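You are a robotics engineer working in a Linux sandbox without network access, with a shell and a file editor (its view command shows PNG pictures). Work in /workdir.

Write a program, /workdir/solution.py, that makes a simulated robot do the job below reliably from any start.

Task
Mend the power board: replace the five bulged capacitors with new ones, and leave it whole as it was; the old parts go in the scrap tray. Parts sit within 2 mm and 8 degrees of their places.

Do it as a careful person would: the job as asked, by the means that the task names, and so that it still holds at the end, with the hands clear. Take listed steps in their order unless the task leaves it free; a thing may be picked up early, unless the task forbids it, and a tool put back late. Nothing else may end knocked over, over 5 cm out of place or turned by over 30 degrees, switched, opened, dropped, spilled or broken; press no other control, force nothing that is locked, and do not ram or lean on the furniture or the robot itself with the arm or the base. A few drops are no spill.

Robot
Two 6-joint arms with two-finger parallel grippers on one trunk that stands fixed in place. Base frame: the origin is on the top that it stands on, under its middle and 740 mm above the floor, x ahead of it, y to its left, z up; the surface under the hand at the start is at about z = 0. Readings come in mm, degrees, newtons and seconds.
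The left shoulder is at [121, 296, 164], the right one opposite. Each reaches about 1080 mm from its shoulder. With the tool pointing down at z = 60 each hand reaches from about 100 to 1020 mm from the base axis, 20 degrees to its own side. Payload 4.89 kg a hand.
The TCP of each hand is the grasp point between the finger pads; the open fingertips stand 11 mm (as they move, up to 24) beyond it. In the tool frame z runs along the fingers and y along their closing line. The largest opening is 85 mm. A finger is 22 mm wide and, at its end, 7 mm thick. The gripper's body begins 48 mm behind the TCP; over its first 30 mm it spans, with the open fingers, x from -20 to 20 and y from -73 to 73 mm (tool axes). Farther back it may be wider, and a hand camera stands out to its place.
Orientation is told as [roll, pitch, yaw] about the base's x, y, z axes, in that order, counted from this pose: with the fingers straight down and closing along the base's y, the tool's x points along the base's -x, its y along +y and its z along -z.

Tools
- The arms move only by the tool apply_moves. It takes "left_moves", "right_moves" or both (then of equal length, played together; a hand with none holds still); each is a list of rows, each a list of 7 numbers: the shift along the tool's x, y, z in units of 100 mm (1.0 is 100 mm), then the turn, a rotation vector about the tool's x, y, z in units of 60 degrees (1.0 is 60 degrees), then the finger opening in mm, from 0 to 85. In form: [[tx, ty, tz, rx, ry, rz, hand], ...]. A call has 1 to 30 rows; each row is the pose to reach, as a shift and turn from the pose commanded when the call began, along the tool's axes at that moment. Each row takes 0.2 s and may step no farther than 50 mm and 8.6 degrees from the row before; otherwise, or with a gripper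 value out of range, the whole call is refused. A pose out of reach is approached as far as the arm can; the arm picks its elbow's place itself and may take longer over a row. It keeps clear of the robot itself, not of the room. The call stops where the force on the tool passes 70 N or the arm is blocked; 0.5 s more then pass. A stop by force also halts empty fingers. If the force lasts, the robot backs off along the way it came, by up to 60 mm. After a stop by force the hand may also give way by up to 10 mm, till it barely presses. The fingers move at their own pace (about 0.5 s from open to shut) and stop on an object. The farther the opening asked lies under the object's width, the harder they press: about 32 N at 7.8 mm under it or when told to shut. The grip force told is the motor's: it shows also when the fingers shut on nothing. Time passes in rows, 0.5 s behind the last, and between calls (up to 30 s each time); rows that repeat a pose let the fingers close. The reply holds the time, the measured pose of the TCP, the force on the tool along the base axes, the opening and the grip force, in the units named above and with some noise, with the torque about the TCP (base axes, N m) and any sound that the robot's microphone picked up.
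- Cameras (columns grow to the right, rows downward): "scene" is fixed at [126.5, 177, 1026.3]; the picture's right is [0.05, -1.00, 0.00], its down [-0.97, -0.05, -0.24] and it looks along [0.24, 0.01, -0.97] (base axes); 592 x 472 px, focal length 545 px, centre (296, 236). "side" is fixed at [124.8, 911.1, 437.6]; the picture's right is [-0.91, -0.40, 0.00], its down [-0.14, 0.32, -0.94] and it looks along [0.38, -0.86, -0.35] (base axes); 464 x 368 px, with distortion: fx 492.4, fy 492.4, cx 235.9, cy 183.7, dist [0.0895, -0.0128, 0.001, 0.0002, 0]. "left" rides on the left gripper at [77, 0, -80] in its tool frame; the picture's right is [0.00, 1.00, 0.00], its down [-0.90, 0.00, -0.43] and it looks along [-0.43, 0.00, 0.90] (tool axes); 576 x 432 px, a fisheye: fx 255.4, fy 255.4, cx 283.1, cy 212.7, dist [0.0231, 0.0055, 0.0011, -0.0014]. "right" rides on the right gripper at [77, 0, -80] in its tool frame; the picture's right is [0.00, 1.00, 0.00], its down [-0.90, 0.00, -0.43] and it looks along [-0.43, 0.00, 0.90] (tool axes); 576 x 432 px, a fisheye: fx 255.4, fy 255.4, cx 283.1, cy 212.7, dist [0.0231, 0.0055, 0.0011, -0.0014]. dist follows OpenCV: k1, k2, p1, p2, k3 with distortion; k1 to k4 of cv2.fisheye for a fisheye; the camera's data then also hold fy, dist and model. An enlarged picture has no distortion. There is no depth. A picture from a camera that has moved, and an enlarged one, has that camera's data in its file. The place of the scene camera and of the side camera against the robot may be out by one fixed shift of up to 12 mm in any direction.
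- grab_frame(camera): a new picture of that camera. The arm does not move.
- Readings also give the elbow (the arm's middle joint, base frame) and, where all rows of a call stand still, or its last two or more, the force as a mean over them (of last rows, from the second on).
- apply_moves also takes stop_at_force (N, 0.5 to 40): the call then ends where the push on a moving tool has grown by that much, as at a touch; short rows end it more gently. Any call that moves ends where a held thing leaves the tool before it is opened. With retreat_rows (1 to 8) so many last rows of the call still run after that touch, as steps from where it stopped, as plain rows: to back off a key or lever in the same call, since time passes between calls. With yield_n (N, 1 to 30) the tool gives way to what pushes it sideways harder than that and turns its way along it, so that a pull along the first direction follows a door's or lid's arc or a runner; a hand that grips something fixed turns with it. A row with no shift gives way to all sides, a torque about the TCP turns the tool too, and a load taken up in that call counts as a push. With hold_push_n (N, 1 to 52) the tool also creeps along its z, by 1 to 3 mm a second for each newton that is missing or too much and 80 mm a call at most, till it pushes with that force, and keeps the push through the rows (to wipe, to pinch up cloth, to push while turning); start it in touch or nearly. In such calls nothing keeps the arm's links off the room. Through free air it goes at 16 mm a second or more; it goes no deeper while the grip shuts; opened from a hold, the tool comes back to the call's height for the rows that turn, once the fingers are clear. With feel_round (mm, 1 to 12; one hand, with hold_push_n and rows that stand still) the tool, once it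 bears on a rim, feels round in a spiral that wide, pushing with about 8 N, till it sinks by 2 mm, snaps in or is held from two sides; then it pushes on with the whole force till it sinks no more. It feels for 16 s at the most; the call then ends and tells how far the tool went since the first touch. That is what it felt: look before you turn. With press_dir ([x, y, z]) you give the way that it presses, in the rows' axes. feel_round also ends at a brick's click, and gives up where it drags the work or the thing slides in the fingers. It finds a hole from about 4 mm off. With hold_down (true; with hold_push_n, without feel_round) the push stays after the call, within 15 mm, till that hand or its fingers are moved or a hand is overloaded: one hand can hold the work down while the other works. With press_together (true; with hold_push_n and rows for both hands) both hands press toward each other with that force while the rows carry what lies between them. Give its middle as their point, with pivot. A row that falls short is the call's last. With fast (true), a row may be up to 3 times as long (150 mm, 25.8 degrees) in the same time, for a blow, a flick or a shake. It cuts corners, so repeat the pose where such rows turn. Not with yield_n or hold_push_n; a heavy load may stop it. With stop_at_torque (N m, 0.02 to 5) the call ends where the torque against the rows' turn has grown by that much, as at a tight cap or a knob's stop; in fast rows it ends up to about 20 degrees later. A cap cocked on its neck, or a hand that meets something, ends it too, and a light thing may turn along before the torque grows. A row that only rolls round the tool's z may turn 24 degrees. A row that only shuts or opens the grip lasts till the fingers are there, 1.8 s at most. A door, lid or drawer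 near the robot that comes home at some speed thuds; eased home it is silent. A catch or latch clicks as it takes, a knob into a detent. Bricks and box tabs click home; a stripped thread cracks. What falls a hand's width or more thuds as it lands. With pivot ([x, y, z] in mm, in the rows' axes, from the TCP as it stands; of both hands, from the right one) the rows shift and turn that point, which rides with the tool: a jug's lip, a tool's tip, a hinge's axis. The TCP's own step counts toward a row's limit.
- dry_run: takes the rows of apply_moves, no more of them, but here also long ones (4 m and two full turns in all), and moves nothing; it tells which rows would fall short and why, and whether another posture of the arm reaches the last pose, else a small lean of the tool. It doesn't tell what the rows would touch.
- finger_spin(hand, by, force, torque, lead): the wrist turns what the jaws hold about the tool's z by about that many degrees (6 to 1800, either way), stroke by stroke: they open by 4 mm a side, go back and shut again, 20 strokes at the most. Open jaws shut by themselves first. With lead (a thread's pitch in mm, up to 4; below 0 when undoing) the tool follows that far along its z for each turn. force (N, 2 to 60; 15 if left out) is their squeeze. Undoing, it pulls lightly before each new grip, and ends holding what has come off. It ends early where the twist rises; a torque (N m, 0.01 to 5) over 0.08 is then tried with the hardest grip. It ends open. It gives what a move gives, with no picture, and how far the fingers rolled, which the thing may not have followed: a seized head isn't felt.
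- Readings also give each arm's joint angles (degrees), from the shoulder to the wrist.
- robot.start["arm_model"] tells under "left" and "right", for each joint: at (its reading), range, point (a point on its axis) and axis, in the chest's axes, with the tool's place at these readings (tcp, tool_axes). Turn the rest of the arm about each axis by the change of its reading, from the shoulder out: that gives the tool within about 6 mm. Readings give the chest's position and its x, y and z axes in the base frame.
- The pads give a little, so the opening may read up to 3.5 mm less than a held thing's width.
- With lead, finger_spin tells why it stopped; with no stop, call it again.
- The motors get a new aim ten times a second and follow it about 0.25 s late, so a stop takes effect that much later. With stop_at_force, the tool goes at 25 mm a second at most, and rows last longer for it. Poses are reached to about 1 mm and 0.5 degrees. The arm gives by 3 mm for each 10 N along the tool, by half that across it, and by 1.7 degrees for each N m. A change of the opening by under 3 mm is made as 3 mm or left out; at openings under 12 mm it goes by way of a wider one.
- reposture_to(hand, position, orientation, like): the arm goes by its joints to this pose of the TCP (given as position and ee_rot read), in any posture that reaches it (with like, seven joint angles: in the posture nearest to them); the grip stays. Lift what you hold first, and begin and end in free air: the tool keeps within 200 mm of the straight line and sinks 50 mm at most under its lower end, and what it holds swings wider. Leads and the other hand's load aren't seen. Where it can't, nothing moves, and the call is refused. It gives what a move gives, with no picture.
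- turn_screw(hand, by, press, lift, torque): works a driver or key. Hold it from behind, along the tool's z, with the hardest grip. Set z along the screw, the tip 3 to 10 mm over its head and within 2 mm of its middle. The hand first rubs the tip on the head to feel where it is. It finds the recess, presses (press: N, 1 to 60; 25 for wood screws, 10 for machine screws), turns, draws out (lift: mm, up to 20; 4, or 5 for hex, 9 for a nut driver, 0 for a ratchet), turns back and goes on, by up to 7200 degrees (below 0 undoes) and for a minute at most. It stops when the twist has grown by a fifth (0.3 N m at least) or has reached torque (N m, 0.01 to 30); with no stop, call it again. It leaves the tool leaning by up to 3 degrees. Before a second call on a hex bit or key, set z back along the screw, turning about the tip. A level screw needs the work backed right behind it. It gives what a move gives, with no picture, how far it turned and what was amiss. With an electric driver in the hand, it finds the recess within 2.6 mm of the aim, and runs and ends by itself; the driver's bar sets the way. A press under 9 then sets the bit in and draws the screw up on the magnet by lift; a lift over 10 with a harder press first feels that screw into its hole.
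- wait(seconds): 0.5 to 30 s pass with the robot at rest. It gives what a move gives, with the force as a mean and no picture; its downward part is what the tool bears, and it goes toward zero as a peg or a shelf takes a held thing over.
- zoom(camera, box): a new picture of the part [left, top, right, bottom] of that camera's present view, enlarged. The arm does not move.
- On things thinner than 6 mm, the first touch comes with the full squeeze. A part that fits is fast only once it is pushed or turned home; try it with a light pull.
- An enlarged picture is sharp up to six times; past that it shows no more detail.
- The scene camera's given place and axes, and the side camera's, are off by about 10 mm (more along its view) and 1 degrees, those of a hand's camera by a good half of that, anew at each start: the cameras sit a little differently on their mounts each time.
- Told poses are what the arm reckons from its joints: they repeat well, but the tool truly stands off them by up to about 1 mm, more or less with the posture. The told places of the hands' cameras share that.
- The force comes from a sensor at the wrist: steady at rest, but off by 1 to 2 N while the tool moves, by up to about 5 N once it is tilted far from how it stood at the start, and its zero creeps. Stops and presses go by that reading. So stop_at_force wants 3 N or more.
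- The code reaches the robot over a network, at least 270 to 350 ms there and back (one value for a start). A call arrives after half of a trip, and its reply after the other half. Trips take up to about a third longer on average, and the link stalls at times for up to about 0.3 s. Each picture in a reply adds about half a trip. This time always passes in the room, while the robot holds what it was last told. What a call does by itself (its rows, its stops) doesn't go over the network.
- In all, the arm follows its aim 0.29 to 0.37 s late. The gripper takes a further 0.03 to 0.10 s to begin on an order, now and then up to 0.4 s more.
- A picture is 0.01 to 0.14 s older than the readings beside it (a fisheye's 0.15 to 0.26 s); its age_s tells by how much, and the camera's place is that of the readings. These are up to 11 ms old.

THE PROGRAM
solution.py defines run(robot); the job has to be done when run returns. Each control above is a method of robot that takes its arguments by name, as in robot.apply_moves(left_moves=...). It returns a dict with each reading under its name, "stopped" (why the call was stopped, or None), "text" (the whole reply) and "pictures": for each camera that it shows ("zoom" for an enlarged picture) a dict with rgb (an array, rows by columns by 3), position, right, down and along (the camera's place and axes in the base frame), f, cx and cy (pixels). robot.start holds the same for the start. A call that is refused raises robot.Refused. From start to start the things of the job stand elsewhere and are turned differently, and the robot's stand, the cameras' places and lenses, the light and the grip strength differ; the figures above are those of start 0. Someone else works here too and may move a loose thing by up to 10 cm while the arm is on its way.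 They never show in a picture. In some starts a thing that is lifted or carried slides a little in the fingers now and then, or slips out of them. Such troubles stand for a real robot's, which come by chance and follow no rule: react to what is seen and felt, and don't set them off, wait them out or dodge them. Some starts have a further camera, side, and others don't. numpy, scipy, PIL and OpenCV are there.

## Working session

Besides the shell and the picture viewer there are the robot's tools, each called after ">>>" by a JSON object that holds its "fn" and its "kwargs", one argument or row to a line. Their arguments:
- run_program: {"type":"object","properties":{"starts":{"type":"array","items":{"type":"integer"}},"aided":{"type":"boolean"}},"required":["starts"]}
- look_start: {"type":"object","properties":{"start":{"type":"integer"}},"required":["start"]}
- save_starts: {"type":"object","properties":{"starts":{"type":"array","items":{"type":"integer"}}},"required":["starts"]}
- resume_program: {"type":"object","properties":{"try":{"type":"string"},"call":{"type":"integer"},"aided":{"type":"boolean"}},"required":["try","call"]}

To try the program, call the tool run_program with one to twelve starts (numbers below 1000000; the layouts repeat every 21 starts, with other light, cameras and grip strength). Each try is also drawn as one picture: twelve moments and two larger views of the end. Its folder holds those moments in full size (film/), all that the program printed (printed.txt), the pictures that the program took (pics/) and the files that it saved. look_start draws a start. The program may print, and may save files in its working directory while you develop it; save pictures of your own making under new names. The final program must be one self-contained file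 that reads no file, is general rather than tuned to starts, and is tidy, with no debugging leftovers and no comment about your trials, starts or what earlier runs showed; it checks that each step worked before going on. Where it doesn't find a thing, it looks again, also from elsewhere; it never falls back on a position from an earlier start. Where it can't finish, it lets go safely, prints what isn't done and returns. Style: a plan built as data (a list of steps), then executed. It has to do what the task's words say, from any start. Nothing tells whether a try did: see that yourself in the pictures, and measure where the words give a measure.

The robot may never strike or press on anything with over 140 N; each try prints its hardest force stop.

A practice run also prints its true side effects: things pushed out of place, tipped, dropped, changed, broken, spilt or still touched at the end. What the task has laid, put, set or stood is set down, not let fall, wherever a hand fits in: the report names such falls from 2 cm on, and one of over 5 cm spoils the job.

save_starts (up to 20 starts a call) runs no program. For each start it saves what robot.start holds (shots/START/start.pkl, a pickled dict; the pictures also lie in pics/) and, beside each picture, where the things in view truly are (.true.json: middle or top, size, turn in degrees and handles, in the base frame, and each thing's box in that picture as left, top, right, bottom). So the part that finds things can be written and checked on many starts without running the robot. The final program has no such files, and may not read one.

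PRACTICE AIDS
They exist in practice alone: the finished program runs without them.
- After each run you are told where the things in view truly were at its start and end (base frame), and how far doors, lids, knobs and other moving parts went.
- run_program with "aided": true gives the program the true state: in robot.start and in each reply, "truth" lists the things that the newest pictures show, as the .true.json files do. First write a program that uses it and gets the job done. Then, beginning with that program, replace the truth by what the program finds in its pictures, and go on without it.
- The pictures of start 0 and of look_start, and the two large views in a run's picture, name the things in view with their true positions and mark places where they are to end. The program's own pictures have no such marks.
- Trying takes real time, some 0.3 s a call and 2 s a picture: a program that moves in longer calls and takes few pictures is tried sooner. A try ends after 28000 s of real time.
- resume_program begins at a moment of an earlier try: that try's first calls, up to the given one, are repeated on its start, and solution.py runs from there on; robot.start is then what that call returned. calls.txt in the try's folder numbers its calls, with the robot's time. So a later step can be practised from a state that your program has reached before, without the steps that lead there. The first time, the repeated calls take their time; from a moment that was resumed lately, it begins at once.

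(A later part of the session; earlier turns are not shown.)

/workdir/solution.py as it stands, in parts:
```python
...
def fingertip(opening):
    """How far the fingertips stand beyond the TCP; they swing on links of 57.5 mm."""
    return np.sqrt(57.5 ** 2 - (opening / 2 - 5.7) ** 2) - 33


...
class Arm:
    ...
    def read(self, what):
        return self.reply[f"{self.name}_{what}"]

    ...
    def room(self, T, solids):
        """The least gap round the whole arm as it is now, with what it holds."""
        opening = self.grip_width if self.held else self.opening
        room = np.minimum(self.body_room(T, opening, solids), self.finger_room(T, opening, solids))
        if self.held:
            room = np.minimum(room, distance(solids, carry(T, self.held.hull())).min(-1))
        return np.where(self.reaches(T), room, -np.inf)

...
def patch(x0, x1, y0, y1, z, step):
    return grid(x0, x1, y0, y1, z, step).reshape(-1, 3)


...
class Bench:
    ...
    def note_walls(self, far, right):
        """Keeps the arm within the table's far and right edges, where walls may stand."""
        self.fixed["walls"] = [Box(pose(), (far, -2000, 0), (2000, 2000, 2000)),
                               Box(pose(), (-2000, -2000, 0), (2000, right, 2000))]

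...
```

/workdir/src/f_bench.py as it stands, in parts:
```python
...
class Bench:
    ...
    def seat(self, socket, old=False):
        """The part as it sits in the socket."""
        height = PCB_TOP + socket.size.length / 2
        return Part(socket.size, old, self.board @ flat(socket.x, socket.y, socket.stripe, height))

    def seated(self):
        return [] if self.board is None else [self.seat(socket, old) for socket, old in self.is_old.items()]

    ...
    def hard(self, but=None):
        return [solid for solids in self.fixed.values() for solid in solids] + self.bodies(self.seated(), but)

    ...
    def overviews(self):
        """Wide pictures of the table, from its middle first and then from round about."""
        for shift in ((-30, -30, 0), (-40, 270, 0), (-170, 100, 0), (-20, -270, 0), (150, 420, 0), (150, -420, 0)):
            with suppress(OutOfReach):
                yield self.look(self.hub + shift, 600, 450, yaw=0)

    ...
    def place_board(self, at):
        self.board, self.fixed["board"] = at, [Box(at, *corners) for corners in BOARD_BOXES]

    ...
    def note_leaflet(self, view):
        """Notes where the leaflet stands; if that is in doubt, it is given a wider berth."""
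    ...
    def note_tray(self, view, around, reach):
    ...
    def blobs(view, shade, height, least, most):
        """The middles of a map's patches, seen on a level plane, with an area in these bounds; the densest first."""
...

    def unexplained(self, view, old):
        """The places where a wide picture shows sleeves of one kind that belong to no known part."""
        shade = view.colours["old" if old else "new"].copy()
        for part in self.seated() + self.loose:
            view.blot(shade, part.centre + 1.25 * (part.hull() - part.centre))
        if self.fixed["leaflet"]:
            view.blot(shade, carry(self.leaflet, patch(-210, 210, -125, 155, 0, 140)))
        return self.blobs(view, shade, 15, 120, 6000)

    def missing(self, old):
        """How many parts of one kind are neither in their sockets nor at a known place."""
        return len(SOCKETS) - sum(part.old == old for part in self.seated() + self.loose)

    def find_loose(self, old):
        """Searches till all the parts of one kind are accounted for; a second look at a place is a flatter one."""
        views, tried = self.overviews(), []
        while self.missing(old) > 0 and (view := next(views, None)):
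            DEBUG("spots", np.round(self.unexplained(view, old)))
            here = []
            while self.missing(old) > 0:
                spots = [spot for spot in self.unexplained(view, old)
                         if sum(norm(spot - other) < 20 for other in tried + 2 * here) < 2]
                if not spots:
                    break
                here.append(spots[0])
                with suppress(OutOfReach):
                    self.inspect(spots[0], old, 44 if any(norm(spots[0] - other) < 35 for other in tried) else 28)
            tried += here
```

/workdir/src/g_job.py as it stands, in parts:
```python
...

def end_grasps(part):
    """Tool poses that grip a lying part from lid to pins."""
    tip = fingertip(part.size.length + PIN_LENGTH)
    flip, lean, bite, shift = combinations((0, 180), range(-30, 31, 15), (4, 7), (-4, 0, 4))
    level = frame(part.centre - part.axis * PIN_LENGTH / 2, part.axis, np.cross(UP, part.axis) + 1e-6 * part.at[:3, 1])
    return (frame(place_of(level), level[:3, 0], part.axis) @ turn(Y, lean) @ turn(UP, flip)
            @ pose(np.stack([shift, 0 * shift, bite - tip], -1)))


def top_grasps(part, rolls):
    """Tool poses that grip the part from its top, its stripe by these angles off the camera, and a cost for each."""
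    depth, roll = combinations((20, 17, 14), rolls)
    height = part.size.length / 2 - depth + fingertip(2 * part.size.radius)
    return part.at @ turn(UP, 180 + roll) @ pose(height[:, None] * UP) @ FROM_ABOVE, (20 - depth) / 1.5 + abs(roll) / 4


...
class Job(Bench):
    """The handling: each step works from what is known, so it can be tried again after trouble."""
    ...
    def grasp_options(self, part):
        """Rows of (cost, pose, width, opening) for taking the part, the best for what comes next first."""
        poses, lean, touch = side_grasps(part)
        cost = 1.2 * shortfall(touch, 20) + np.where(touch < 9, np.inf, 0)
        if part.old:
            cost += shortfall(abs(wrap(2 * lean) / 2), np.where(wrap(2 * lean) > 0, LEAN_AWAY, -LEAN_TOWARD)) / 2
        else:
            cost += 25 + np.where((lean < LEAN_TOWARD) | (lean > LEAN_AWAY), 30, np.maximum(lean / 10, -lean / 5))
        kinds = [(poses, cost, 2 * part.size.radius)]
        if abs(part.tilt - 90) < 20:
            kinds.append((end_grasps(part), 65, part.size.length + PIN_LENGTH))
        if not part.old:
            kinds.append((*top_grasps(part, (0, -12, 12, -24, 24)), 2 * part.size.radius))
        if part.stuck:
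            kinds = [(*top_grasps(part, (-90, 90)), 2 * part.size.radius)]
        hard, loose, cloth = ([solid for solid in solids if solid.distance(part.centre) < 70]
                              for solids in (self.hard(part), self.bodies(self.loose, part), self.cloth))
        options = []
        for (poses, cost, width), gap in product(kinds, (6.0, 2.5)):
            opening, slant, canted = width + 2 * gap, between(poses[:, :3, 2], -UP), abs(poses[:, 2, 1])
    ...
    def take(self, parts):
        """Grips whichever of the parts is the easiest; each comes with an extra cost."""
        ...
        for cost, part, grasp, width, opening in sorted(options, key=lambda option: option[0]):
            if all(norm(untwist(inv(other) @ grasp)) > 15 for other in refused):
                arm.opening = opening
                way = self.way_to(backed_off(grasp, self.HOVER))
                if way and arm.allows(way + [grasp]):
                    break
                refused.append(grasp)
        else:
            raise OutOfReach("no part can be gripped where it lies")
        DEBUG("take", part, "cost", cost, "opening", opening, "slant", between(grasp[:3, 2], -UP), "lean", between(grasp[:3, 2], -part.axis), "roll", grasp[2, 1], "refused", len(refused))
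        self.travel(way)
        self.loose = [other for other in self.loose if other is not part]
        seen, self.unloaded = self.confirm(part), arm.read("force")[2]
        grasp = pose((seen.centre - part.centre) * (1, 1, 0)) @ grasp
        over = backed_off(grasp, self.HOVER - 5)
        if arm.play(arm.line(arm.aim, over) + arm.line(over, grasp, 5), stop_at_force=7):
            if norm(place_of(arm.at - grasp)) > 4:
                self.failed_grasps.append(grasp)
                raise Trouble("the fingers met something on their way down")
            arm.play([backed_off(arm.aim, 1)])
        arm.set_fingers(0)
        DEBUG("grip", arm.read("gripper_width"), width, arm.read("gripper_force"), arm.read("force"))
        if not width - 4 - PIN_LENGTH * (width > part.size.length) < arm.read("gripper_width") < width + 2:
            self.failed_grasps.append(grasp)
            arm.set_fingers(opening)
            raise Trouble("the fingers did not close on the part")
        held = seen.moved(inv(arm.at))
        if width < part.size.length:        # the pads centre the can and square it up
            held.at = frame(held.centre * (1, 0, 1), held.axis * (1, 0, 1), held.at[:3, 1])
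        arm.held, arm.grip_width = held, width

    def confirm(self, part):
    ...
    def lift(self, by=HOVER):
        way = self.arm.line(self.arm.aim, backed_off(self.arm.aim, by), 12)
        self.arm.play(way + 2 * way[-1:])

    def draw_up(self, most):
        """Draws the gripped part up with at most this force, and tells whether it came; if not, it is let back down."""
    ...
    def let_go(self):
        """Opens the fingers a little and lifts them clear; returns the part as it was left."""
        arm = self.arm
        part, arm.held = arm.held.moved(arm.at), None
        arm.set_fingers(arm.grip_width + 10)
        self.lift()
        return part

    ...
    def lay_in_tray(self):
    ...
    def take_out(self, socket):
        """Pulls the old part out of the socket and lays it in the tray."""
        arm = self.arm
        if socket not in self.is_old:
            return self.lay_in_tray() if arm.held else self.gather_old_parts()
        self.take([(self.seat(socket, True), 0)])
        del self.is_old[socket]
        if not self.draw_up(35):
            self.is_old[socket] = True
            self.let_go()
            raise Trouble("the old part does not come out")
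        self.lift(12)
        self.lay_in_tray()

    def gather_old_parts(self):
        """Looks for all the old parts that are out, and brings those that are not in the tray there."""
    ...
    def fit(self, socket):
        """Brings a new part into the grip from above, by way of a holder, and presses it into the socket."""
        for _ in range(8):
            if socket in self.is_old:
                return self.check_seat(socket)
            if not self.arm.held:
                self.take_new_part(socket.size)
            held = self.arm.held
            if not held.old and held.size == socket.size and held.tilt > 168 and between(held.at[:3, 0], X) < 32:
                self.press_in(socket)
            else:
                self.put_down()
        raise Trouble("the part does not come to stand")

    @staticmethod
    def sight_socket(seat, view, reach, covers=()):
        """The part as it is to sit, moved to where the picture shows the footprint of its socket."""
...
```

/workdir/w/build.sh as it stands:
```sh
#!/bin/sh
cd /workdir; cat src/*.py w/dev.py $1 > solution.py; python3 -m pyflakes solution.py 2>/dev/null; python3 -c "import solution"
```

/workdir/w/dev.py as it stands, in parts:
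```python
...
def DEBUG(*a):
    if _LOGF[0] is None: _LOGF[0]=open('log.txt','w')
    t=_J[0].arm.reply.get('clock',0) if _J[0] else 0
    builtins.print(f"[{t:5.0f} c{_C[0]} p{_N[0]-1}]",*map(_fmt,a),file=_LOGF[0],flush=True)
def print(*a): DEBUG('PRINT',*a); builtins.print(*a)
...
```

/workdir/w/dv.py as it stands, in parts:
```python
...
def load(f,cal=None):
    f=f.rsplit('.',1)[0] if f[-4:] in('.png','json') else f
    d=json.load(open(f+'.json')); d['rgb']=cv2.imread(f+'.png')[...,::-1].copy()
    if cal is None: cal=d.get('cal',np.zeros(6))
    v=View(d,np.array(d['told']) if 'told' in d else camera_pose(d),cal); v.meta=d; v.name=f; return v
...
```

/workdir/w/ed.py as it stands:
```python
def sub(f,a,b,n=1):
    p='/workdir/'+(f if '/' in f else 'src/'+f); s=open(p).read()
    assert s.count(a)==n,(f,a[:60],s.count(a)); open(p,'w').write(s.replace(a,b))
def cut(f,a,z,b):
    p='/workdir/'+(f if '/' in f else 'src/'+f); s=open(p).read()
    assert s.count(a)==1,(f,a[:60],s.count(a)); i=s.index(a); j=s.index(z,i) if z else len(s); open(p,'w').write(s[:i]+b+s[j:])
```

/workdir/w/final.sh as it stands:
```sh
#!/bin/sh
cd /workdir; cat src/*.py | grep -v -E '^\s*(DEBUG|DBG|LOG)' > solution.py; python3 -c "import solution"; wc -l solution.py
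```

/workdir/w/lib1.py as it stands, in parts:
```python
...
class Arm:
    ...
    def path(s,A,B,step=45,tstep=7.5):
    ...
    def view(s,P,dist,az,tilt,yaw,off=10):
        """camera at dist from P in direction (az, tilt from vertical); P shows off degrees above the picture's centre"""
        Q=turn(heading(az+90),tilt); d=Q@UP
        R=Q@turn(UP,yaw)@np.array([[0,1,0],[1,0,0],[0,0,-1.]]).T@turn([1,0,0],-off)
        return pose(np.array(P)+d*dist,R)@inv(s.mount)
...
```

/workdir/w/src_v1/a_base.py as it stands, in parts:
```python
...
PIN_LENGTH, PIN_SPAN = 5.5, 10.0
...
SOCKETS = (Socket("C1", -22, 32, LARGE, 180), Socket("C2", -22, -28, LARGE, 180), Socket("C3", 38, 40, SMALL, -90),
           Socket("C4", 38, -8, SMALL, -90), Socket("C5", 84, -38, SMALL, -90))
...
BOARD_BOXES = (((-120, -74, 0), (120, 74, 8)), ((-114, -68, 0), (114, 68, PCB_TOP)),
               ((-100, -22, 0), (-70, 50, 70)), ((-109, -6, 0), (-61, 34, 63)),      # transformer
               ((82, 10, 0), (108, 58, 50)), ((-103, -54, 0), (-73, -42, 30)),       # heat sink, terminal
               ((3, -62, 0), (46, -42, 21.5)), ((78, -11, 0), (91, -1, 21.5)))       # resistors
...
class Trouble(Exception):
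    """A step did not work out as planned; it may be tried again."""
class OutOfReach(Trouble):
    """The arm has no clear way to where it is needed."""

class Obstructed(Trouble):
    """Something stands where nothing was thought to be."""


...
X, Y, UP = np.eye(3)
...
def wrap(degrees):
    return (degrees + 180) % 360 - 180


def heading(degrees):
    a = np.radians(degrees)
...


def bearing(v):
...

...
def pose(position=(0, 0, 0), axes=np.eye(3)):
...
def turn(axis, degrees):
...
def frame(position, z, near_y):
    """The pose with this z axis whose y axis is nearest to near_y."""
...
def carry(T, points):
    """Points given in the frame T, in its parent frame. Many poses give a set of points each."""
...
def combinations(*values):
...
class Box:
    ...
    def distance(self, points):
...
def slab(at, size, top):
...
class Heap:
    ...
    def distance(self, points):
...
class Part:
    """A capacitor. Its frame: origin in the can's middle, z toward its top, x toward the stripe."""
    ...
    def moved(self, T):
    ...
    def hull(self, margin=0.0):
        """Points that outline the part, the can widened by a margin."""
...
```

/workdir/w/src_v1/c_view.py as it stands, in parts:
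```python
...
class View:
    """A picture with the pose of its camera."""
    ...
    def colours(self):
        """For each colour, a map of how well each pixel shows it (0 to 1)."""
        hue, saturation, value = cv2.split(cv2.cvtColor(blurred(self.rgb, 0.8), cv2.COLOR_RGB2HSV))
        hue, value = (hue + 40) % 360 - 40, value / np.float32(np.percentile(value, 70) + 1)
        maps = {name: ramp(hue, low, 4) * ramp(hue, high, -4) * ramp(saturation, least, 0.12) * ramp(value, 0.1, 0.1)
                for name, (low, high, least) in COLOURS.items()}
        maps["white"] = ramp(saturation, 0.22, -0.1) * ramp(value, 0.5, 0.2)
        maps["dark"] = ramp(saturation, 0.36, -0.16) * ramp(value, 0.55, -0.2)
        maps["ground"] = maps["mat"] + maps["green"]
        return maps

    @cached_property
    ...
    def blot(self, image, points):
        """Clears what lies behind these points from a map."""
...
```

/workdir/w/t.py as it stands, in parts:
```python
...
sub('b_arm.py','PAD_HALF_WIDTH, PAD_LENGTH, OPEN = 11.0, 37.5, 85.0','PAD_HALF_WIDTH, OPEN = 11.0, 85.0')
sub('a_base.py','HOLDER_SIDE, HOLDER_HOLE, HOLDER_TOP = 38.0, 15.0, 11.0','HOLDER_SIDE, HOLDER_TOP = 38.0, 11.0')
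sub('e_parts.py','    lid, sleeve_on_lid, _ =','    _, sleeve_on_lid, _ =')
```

View /workdir/w/t.png

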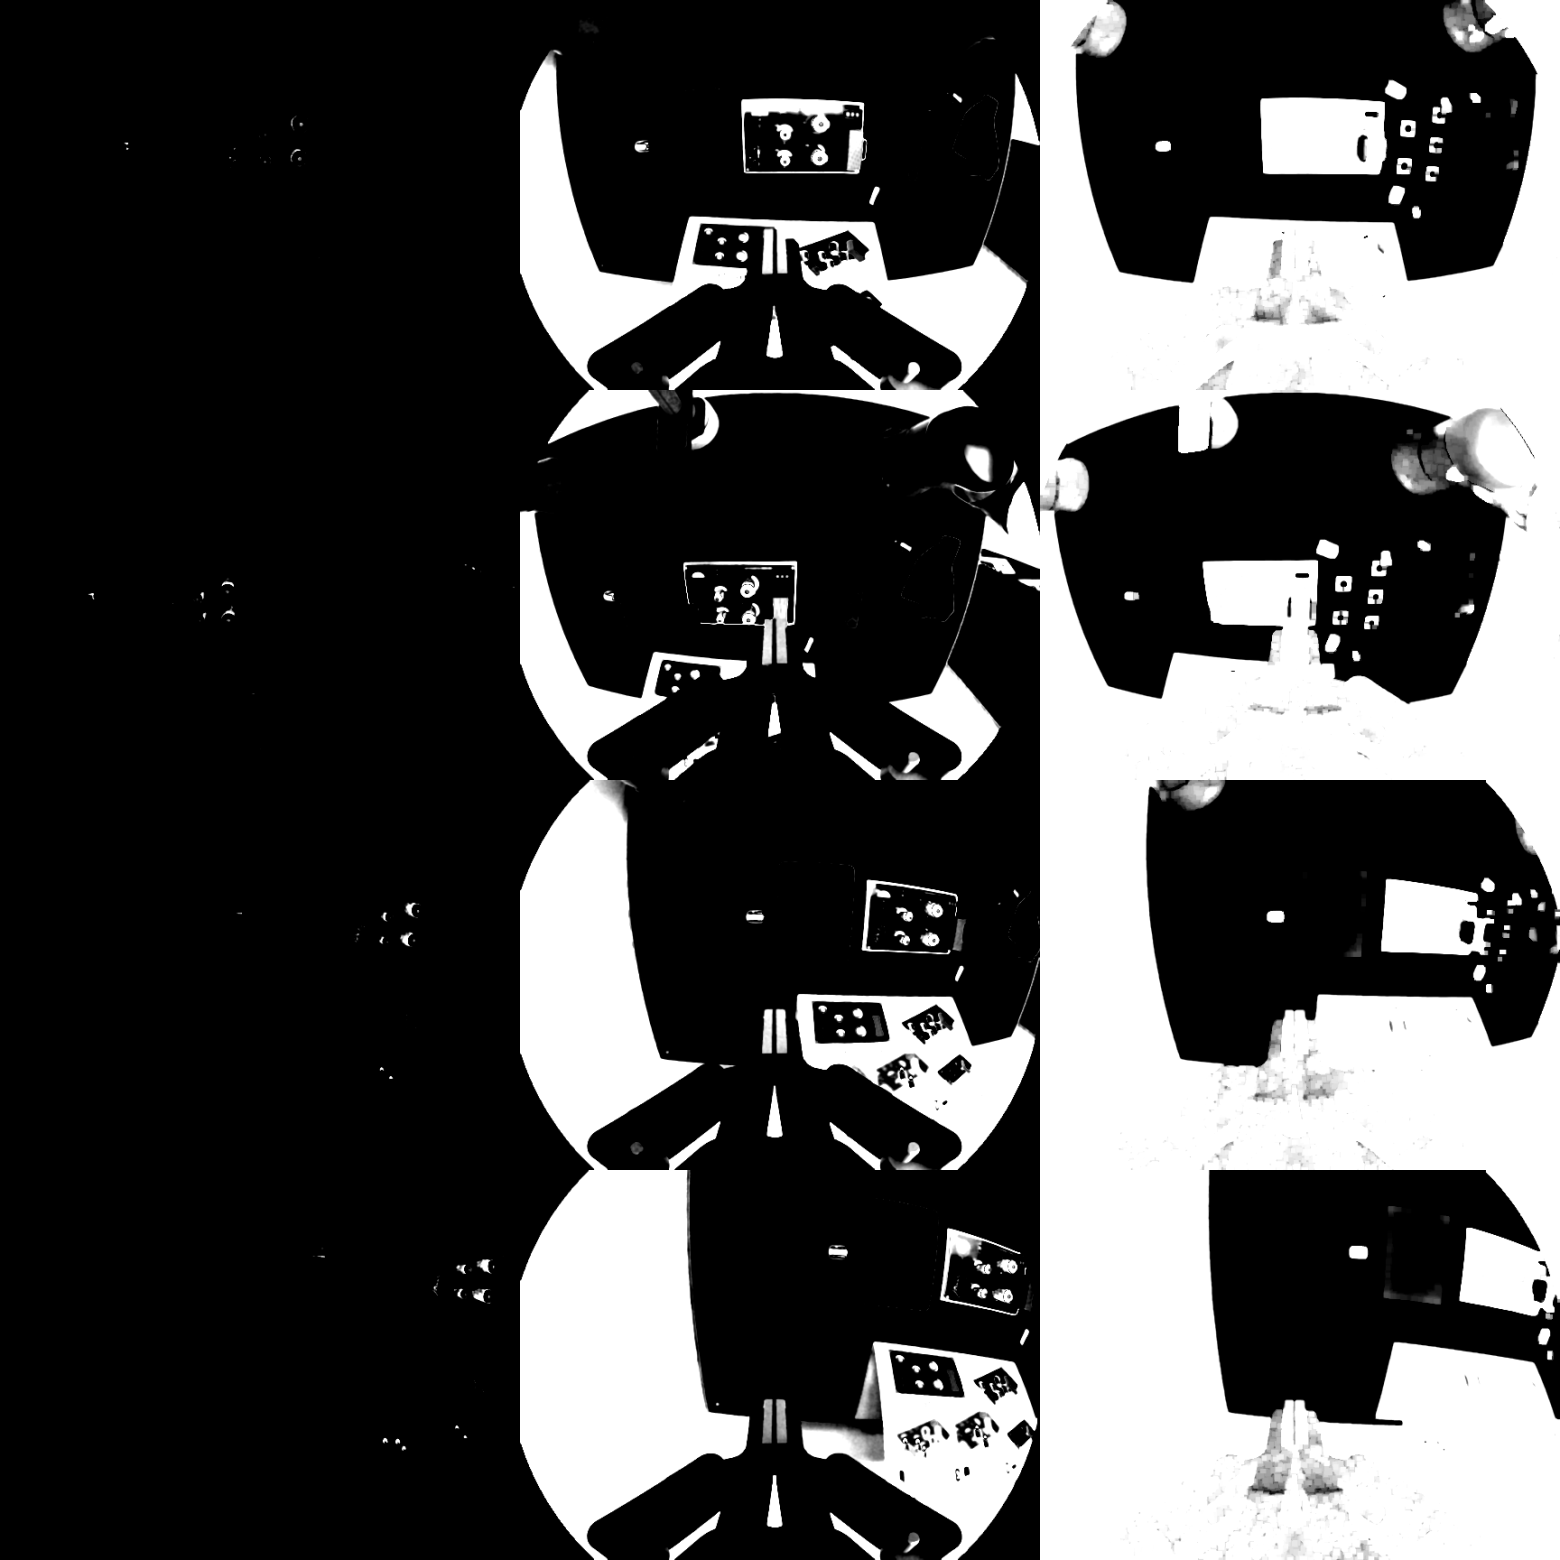

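```bash
cd /workdir && cp -r src w/src_before_pinch && cat > w/e1.py <<'E'
from ed import *
sub('c_view.py','''        maps["ground"] = maps["mat"] + maps["green"]
''','''        maps["ground"] = maps["mat"] + maps["green"]
        maps["any"] = cv2.morphologyEx(1 - maps["ground"] - maps["red"] - maps["yellow"], cv2.MORPH_OPEN, np.ones((5, 5)))
''')
cut('f_bench.py','    def unexplained(self, view, old):','    def missing(self, old):','''    def unexplained(self, view, colour):
        """The places where a wide picture shows a colour that belongs to no known part."""
        shade = view.colours[colour].copy()
        for part in self.seated() + self.loose:
            view.blot(shade, part.centre + 1.25 * (part.hull() - part.centre))
        if self.fixed["leaflet"]:
            view.blot(shade, carry(self.leaflet, patch(-210, 210, -125, 155, 0, 140)))
        if colour != "any":
            return self.blobs(view, shade, 15, 120, 6000)
        view.blot(shade, carry(self.board, list(product(*zip(*BOARD_BOXES[0])))))
        known = self.fixed["holders"] + self.fixed["robot"] + self.fixed["walls"] + self.fixed["leaflet"]
        return ([spot for spot in self.blobs(view, shade, 15, 250, 4000) if distance(known, spot) > 5]
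                + list(carry(self.board, patch(-70, 70, -36, 36, 25, 70))))

''')
sub('f_bench.py','''        """Searches till all the parts of one kind are accounted for; a second look at a place is a flatter one."""
        views, tried = self.overviews(), []
        while self.missing(old) > 0 and (view := next(views, None)):
            DEBUG("spots", np.round(self.unexplained(view, old)))
''','''        """Searches till all the parts of one kind are accounted for: by their colour, then wherever anything lies.

        A second look at a place is a flatter one."""
        sights, tried = ((view, colour) for colour in ("old" if old else "new", "any") for view in self.overviews()), []
        while self.missing(old) > 0 and (sight := next(sights, None)):
            DEBUG("spots", sight[1], np.round(self.unexplained(*sight)))
''')
sub('f_bench.py','for spot in self.unexplained(view, old)','for spot in self.unexplained(*sight)')
cut('g_job.py','def end_grasps(part):','def top_grasps','''def end_grasps(part, skew):
    """Tool poses that grip a lying part from lid to pins, or askew from rim to rim, and its width between the pads."""
    closing = carry(turn(UP, skew), part.axis)
    extent = (part.hull() - part.centre) @ closing
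    middle, width = part.centre + closing * (extent.min() + extent.max()) / 2, np.ptp(extent)
    flip, lean, bite, shift = combinations((0, 180), range(-30, 31, 15), (4, 7), (-6, -3, 0, 3, 6))
    return (frame(middle, closing * closing[2] - UP, closing) @ turn(Y, lean) @ turn(UP, flip)
            @ pose(np.stack([shift, 0 * shift, bite - fingertip(width)], -1))), width


''')
sub('g_job.py','''        if abs(part.tilt - 90) < 20:
            kinds.append((end_grasps(part), 65, part.size.length + PIN_LENGTH))
''','''        for skew in range(-72, 73, 12) if abs(part.tilt - 90) < 20 else ():
            poses, width = end_grasps(part, skew)
            kinds.append((poses, 130 if skew else 65, width))
''')
sub('g_job.py','''        if not width - 4 - PIN_LENGTH * (width > part.size.length) < arm.read("gripper_width") < width + 2:
''','''        if not 2 * part.size.radius - 4 < arm.read("gripper_width") < width + 2:
''')
sub('g_job.py','''        held = seen.moved(inv(arm.at))
        if width < part.size.length:        # the pads centre the can and square it up
            held.at = frame(held.centre * (1, 0, 1), held.axis * (1, 0, 1), held.at[:3, 1])
        arm.held, arm.grip_width = held, width
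''','''        held, width = seen.moved(inv(arm.at)), arm.read("gripper_width")
        if width < 2 * part.size.radius + 2:        # the pads centre the can and square it up
            held.at, width = frame(held.centre * (1, 0, 1), held.axis * (1, 0, 1), held.at[:3, 1]), 2 * part.size.radius
        arm.held, arm.grip_width = held, width
''')
sub('g_job.py','raise OutOfReach("no part can be gripped where it lies")','raise Cornered("no part can be gripped where it lies")')
sub('a_base.py','''class Obstructed(Trouble):''','''class Cornered(Trouble):
    """A part lies where the fingers have no room."""


class Obstructed(Trouble):''')
sub('g_job.py','''        if socket not in self.is_old:
            return self.lay_in_tray() if arm.held else self.gather_old_parts()
        self.take([(self.seat(socket, True), 0)])
        del self.is_old[socket]
        if not self.draw_up(35):
            self.is_old[socket] = True
            self.let_go()
            raise Trouble("the old part does not come out")
        self.lift(12)
        self.lay_in_tray()
''','''        if socket in self.is_old:
            self.take([(self.seat(socket, True), 0)])
            del self.is_old[socket]
            if not self.draw_up(35):
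                self.is_old[socket] = True
                self.let_go()
                raise Trouble("the old part does not come out")
            self.lift(12)
        if arm.held:
            return self.lay_in_tray()
        with suppress(Cornered):        # there is more room round a fallen part once the others are out
            self.gather_old_parts()
''')
E
cat w/ed.py; cd w && python3 e1.py && cd .. && sh w/build.sh && cp solution.py w/sol_new.py && cat w/src_before_pinch/*.py w/dev.py > w/sol_old.py
cat > w/t_corner.py <<'E'
import sys,json,pickle,glob,importlib,time,numpy as np
sys.path.insert(0,'/workdir/w')
class R:
    start=pickle.load(open('/workdir/shots/0/start.pkl','rb'))
    class Refused(Exception): pass
def make(name,run,out):
    S=importlib.import_module(name); S.DEBUG=lambda *a:None
    b=json.load(open(f'/workdir/runs/{run}/bench.json'))
    j=S.Job(R); j.place_board(np.array(b['board'])); j.mat=np.array(b['mat']); j.fixed['mat']=[S.slab(j.mat,S.MAT,S.MAT_TOP)]
    j.holders=[(np.array(h),.9) for h in b['holders']]; j.fixed['holders']=[S.slab(h,(38,38),11) for h,_ in j.holders]
    loc=S.locate; S.locate=lambda *a:(np.array(b['tray']),1); j.note_tray(None,None,0)
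    S.locate=lambda *a:(np.array(b['leaflet'])@S.inv(S.LEAFLET_FACE),1); j.note_leaflet(None); S.locate=loc
    for s in S.SOCKETS[5-out:]: del j.is_old[s]
    j.arm.aim=j.arm.at=S.pose((330,0,200),S.TOOL_DOWN)
    return S,j
def best(S,j,size,at,old=True):
    o=j.grasp_options(S.Part(getattr(S,size),old,at)); return (round(o[0][0]),round(o[0][2])) if o else None
if __name__=='__main__':
  if len(sys.argv)==1:
    for run,out,c,hd in (('041_start25',1,(265.7,-49.2,14.7),148),('041_start36',3,(325.5,21.6,28.5),-143)):
        for name in ('sol_old','sol_new'):
            S,j=make(name,run,out); t=time.time(); print(run,name,best(S,j,'SMALL',S.frame(c,S.heading(hd),S.UP)),round(time.time()-t,1))
  else:
    seed=int(sys.argv[1]); r=np.random.default_rng(seed); run=['041_start25','041_start36'][seed%2]
    A=[make(n,run,int(sys.argv[2])) for n in ('sol_old','sol_new')]; S,j=A[1]; n=0
    while n<40:
        size=r.choice(['SMALL','LARGE']); sz=getattr(S,size); p=S.carry(j.board,(r.uniform(-170,170),r.uniform(-100,100),0)); hd=r.uniform(0,360)
        def gap(c):
            P=S.Part(sz,True,S.frame(c,S.heading(hd),S.UP)); ring=S.heading(np.arange(0,360,15))*sz.radius
            pts=np.vstack([ring+S.UP*z for z in np.linspace(-1,1,9)*sz.length/2]); return S.distance(j.hard(),np.vstack([P.hull(),S.carry(P.at,pts)])).min()
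        on=np.all(abs(S.carry(S.inv(j.board),p)[:2])<(114,68)); p[2]=(18 if on else 4)+sz.radius+.4
        if gap(p)<-.3: continue
        for k in range(60):
            if gap(p+S.heading(hd+90))<-.3: break
            p=p+S.heading(hd+90)
        else: continue
        if on and not np.all(abs(S.carry(S.inv(j.board),p)[:2])<(114,68)): continue
        n+=1; print(size,S.carry(S.inv(j.board),p).round(),round(S.wrap(hd-S.bearing(j.board[:3,0]))),*[best(s,k,size,S.frame(p,S.heading(hd),S.UP)) for s,k in A],flush=True)
E
cd w; nproc; python3 t_corner.py
```

```text
def sub(f,a,b,n=1):
    p='/workdir/'+(f if '/' in f else 'src/'+f); s=open(p).read()
    assert s.count(a)==n,(f,a[:60],s.count(a)); open(p,'w').write(s.replace(a,b))
def cut(f,a,z,b):
    p='/workdir/'+(f if '/' in f else 'src/'+f); s=open(p).read()
    assert s.count(a)==1,(f,a[:60],s.count(a)); i=s.index(a); j=s.index(z,i) if z else len(s); open(p,'w').write(s[:i]+b+s[j:])
2
041_start25 sol_old None 0.4
041_start25 sol_new (135, 38) 0.7
041_start36 sol_old None 0.2
041_start36 sol_new (132, 38) 0.5
```

```bash
cd /workdir/w && (OMP_NUM_THREADS=1 python3 t_corner.py 0 5 > c0.txt & OMP_NUM_THREADS=1 python3 t_corner.py 1 1 > c1.txt; wait); (OMP_NUM_THREADS=1 python3 t_corner.py 3 5 > c2.txt & OMP_NUM_THREADS=1 python3 t_corner.py 2 2 > c3.txt; wait); for f in c0 c1 c2 c3; do echo $f; grep None $f.txt; done
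```

```text
c0
c1
LARGE [ 4. 51. 33.] 143 None (132, 50)
SMALL [-44. -13.  29.] -137 None (147, 38)
SMALL [ 7. 22. 29.] 102 None (132, 38)
SMALL [-49. -17.  29.] -137 None (140, 38)
c2
c3
SMALL [ 4. 20. 29.] 41 None (132, 36)
SMALL [-50.   4.  29.] 93 None None
SMALL [133. -39.  15.] 71 None (135, 39)
```

```bash
cd /workdir && sh w/final.sh && awk 'length>120{print FILENAME": "FNR": "$0}' solution.py; for d in runs/*_start1[0-9][0-9]; do n=$(grep -v "All five" $d/printed.txt | sort | uniq -c | tr -s ' ' | tr '\n' ';' | cut -c1-330); echo "$(basename $d) $n"; done
```

```text
1679 solution.py
solution.py: 529:         maps["any"] = cv2.morphologyEx(1 - maps["ground"] - maps["red"] - maps["yellow"], cv2.MORPH_OPEN, np.ones((5, 5)))
032_start105 
032_start106  1 fit a new C4: a part is not where it was;
032_start107 
032_start108 
032_start109  2 fit a new C1: the part and its stripe cannot be made out in the fingers; 2 fit a new C5: the part met something on its way down;
032_start110 
032_start111 
032_start112 
032_start113 
032_start114  1 fit a new C1: the part met something on its way down;
032_start115  2 fit a new C4: a part is not where it was;
033_start116 
033_start117 
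033_start118  1 fit a new C2: a part is not where it was; 1 fit a new C2: the part slipped out of the fingers; 1 fit a new C4: a part is not where it was; 2 fit a new C4: the part slipped out of the fingers;
033_start119 
033_start120  1 Not done: fit a new C5; check the new C1 once more; check the new C2 once more; check the new C3 once more; check the new C4 once more; withdraw; 1 fit a new C1: a part is not where it was; 6 fit a new C5: no small new part is in sight; 2 fit a new C5: the arm was held up on its way; 1 fit a new C5: the part slipped out of th
033_start121  2 fit a new C5: the part met something on its way down;
033_start122 
033_start123  1 find the new parts: the arm was held up on its way;
033_start124  1 fit a new C5: the part slipped out of the fingers;
033_start125  1 fit a new C2: a part is not where it was; 1 fit a new C4: the part has shifted in the fingers; 1 fit a new C4: the part slipped out of the fingers; 5 fit a new C4: there is no room to set the part down;
034_start123  1 None; 1 chest axes: [[1.0, 0.0, 0.0], [0.0, 1.0, 0.0], [0.0, 0.0, 1.0]]; 1 chest position: [0.2, 0.1, 164.0]; 1 clock: 71.4; 1 left_ee_rot: [-0.2, 0.0, 164.1]; 1 left_elbow: [214.2, 383.9, 559.1]; 1 left_force: [-0.4, 0.5, 0.1]; 1 left_gripper_force: 0.0; 1 left_gripper_width: 85.1; 1 left_joint angles: [-164.3, -21.8, 0.0, 1
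036_start120  1 None ["{'name': 'new capacitor', 'centre': [-113.0, -43.0, 11.0], 'size': [22.0, 22.0, 36.0], 'yaw': 47.0, 'tilt': 92, 'foot_top_z': [-2.0, 24.0]}"]; 1 None ["{'name': 'new capacitor', 'centre': [-21.0, 57.0, 11.0], 'size': [22.0, 22.0, 36.0], 'yaw': 48.0, 'tilt': 90, 'foot_top_z': [-1.0, 23.0]}"]; 1 None ["{'name': 'new capa
037_start109  1 END clock 1015.5 cpu 115 calls 495 pics 112; 2 fit a new C5: the part slipped out of the fingers;
037_start118  1 END clock 841.7 cpu 87 calls 432 pics 97;
037_start120  1 END clock 1097.1 cpu 108 calls 523 pics 116; 1 fit a new C3: the part slipped out of the fingers; 1 fit a new C4: a part is not where it was;
037_start121  1 END clock 956.1 cpu 109 calls 484 pics 113; 2 fit a new C5: the part slipped out of the fingers;
037_start125  1 END clock 1014.1 cpu 97 calls 492 pics 110; 1 fit a new C1: a part is not where it was; 1 fit a new C4: the part slipped out of the fingers;
038_start126 
038_start127 
038_start128  1 fit a new C3: the part slipped out of the fingers;
038_start129  1 fit a new C3: a part is not where it was;
038_start130 
038_start131  2 Not every old part could be made out in the tray, but none lies elsewhere.; 1 fit a new C1: a part is not where it was; 1 fit a new C1: the part and its stripe cannot be made out in the fingers; 1 fit a new C4: a part is not where it was; 1 fit a new C4: the part slipped out of the fingers; 1 fit a new C5: the part slipped ou
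038_start132 
038_start133 
038_start134  1 fit a new C5: a part is not where it was;
038_start135  1 fit a new C5: a part is not where it was;
038_start136  2 fit a new C1: the part met something on its way down; 1 put the old C1 in the tray: the part slipped out of the fingers;
040_start136  1 ['right_position: [426.5, 223.3, 58.0]', 'right_ee_rot: [0.9, 55.5, -56.4]', 'right_force: [-0.2, -1.5, 1.0]', 'right_gripper_width: 29.6', 'right_gripper_force: 39.2'] stopped in row 5 (right hand): the force on the tool changed by as much as was asked; the commanded pose now lies on the row's line, as far along as the tool 
```

```bash
cd /workdir && cat > w/e2.py <<'E'
from ed import *
sub('c_view.py','''cv2.morphologyEx(1 - maps["ground"] - maps["red"] - maps["yellow"], cv2.MORPH_OPEN, np.ones((5, 5)))''','''ndimage.grey_opening(1 - maps["ground"] - maps["red"] - maps["yellow"], 5)''')
E
cd w && python3 e2.py && cd .. && sh w/build.sh w/stress.py && cat > w/t_any.py <<'E'
from t_corner import *
import shutil; shutil.copy('/workdir/solution.py','/workdir/w/sol_new.py')
import cv2
S,j=make('sol_new','041_start26',1)
b=json.load(open('/workdir/runs/041_start26/bench.json')); j.loose=[S.Part(getattr(S,s.upper()),o,np.array(a)) for s,o,a in b['loose']]
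j.note_walls(684,-519)
for n in range(27,33):
    f=glob.glob(f'/workdir/runs/041_start26/d{n:03d}_*.png')[0]; d=json.load(open(f[:-3]+'json')); d['rgb']=cv2.imread(f)[...,::-1].copy()
    v=S.View(d,np.array(d['told']),d['cal']); print(n,np.round(j.unexplained(v,'any'))[:,:2].astype(int).tolist())
E
cd w; python3 t_any.py
```

```text
27 [[355, -247], [370, 207], [277, 87], [314, 156], [314, 86], [313, 16], [384, 156], [384, 86], [383, 16]]
28 [[52, 583], [34, 648], [276, 116], [314, 156], [314, 86], [313, 16], [384, 156], [384, 86], [383, 16]]
29 [[-22, 468], [314, 156], [314, 86], [313, 16], [384, 156], [384, 86], [383, 16]]
30 [[93, -395], [356, -248], [314, 156], [314, 86], [313, 16], [384, 156], [384, 86], [383, 16]]
31 [[314, 156], [314, 86], [313, 16], [384, 156], [384, 86], [383, 16]]
32 [[358, -248], [314, 156], [314, 86], [313, 16], [384, 156], [384, 86], [383, 16]]
```

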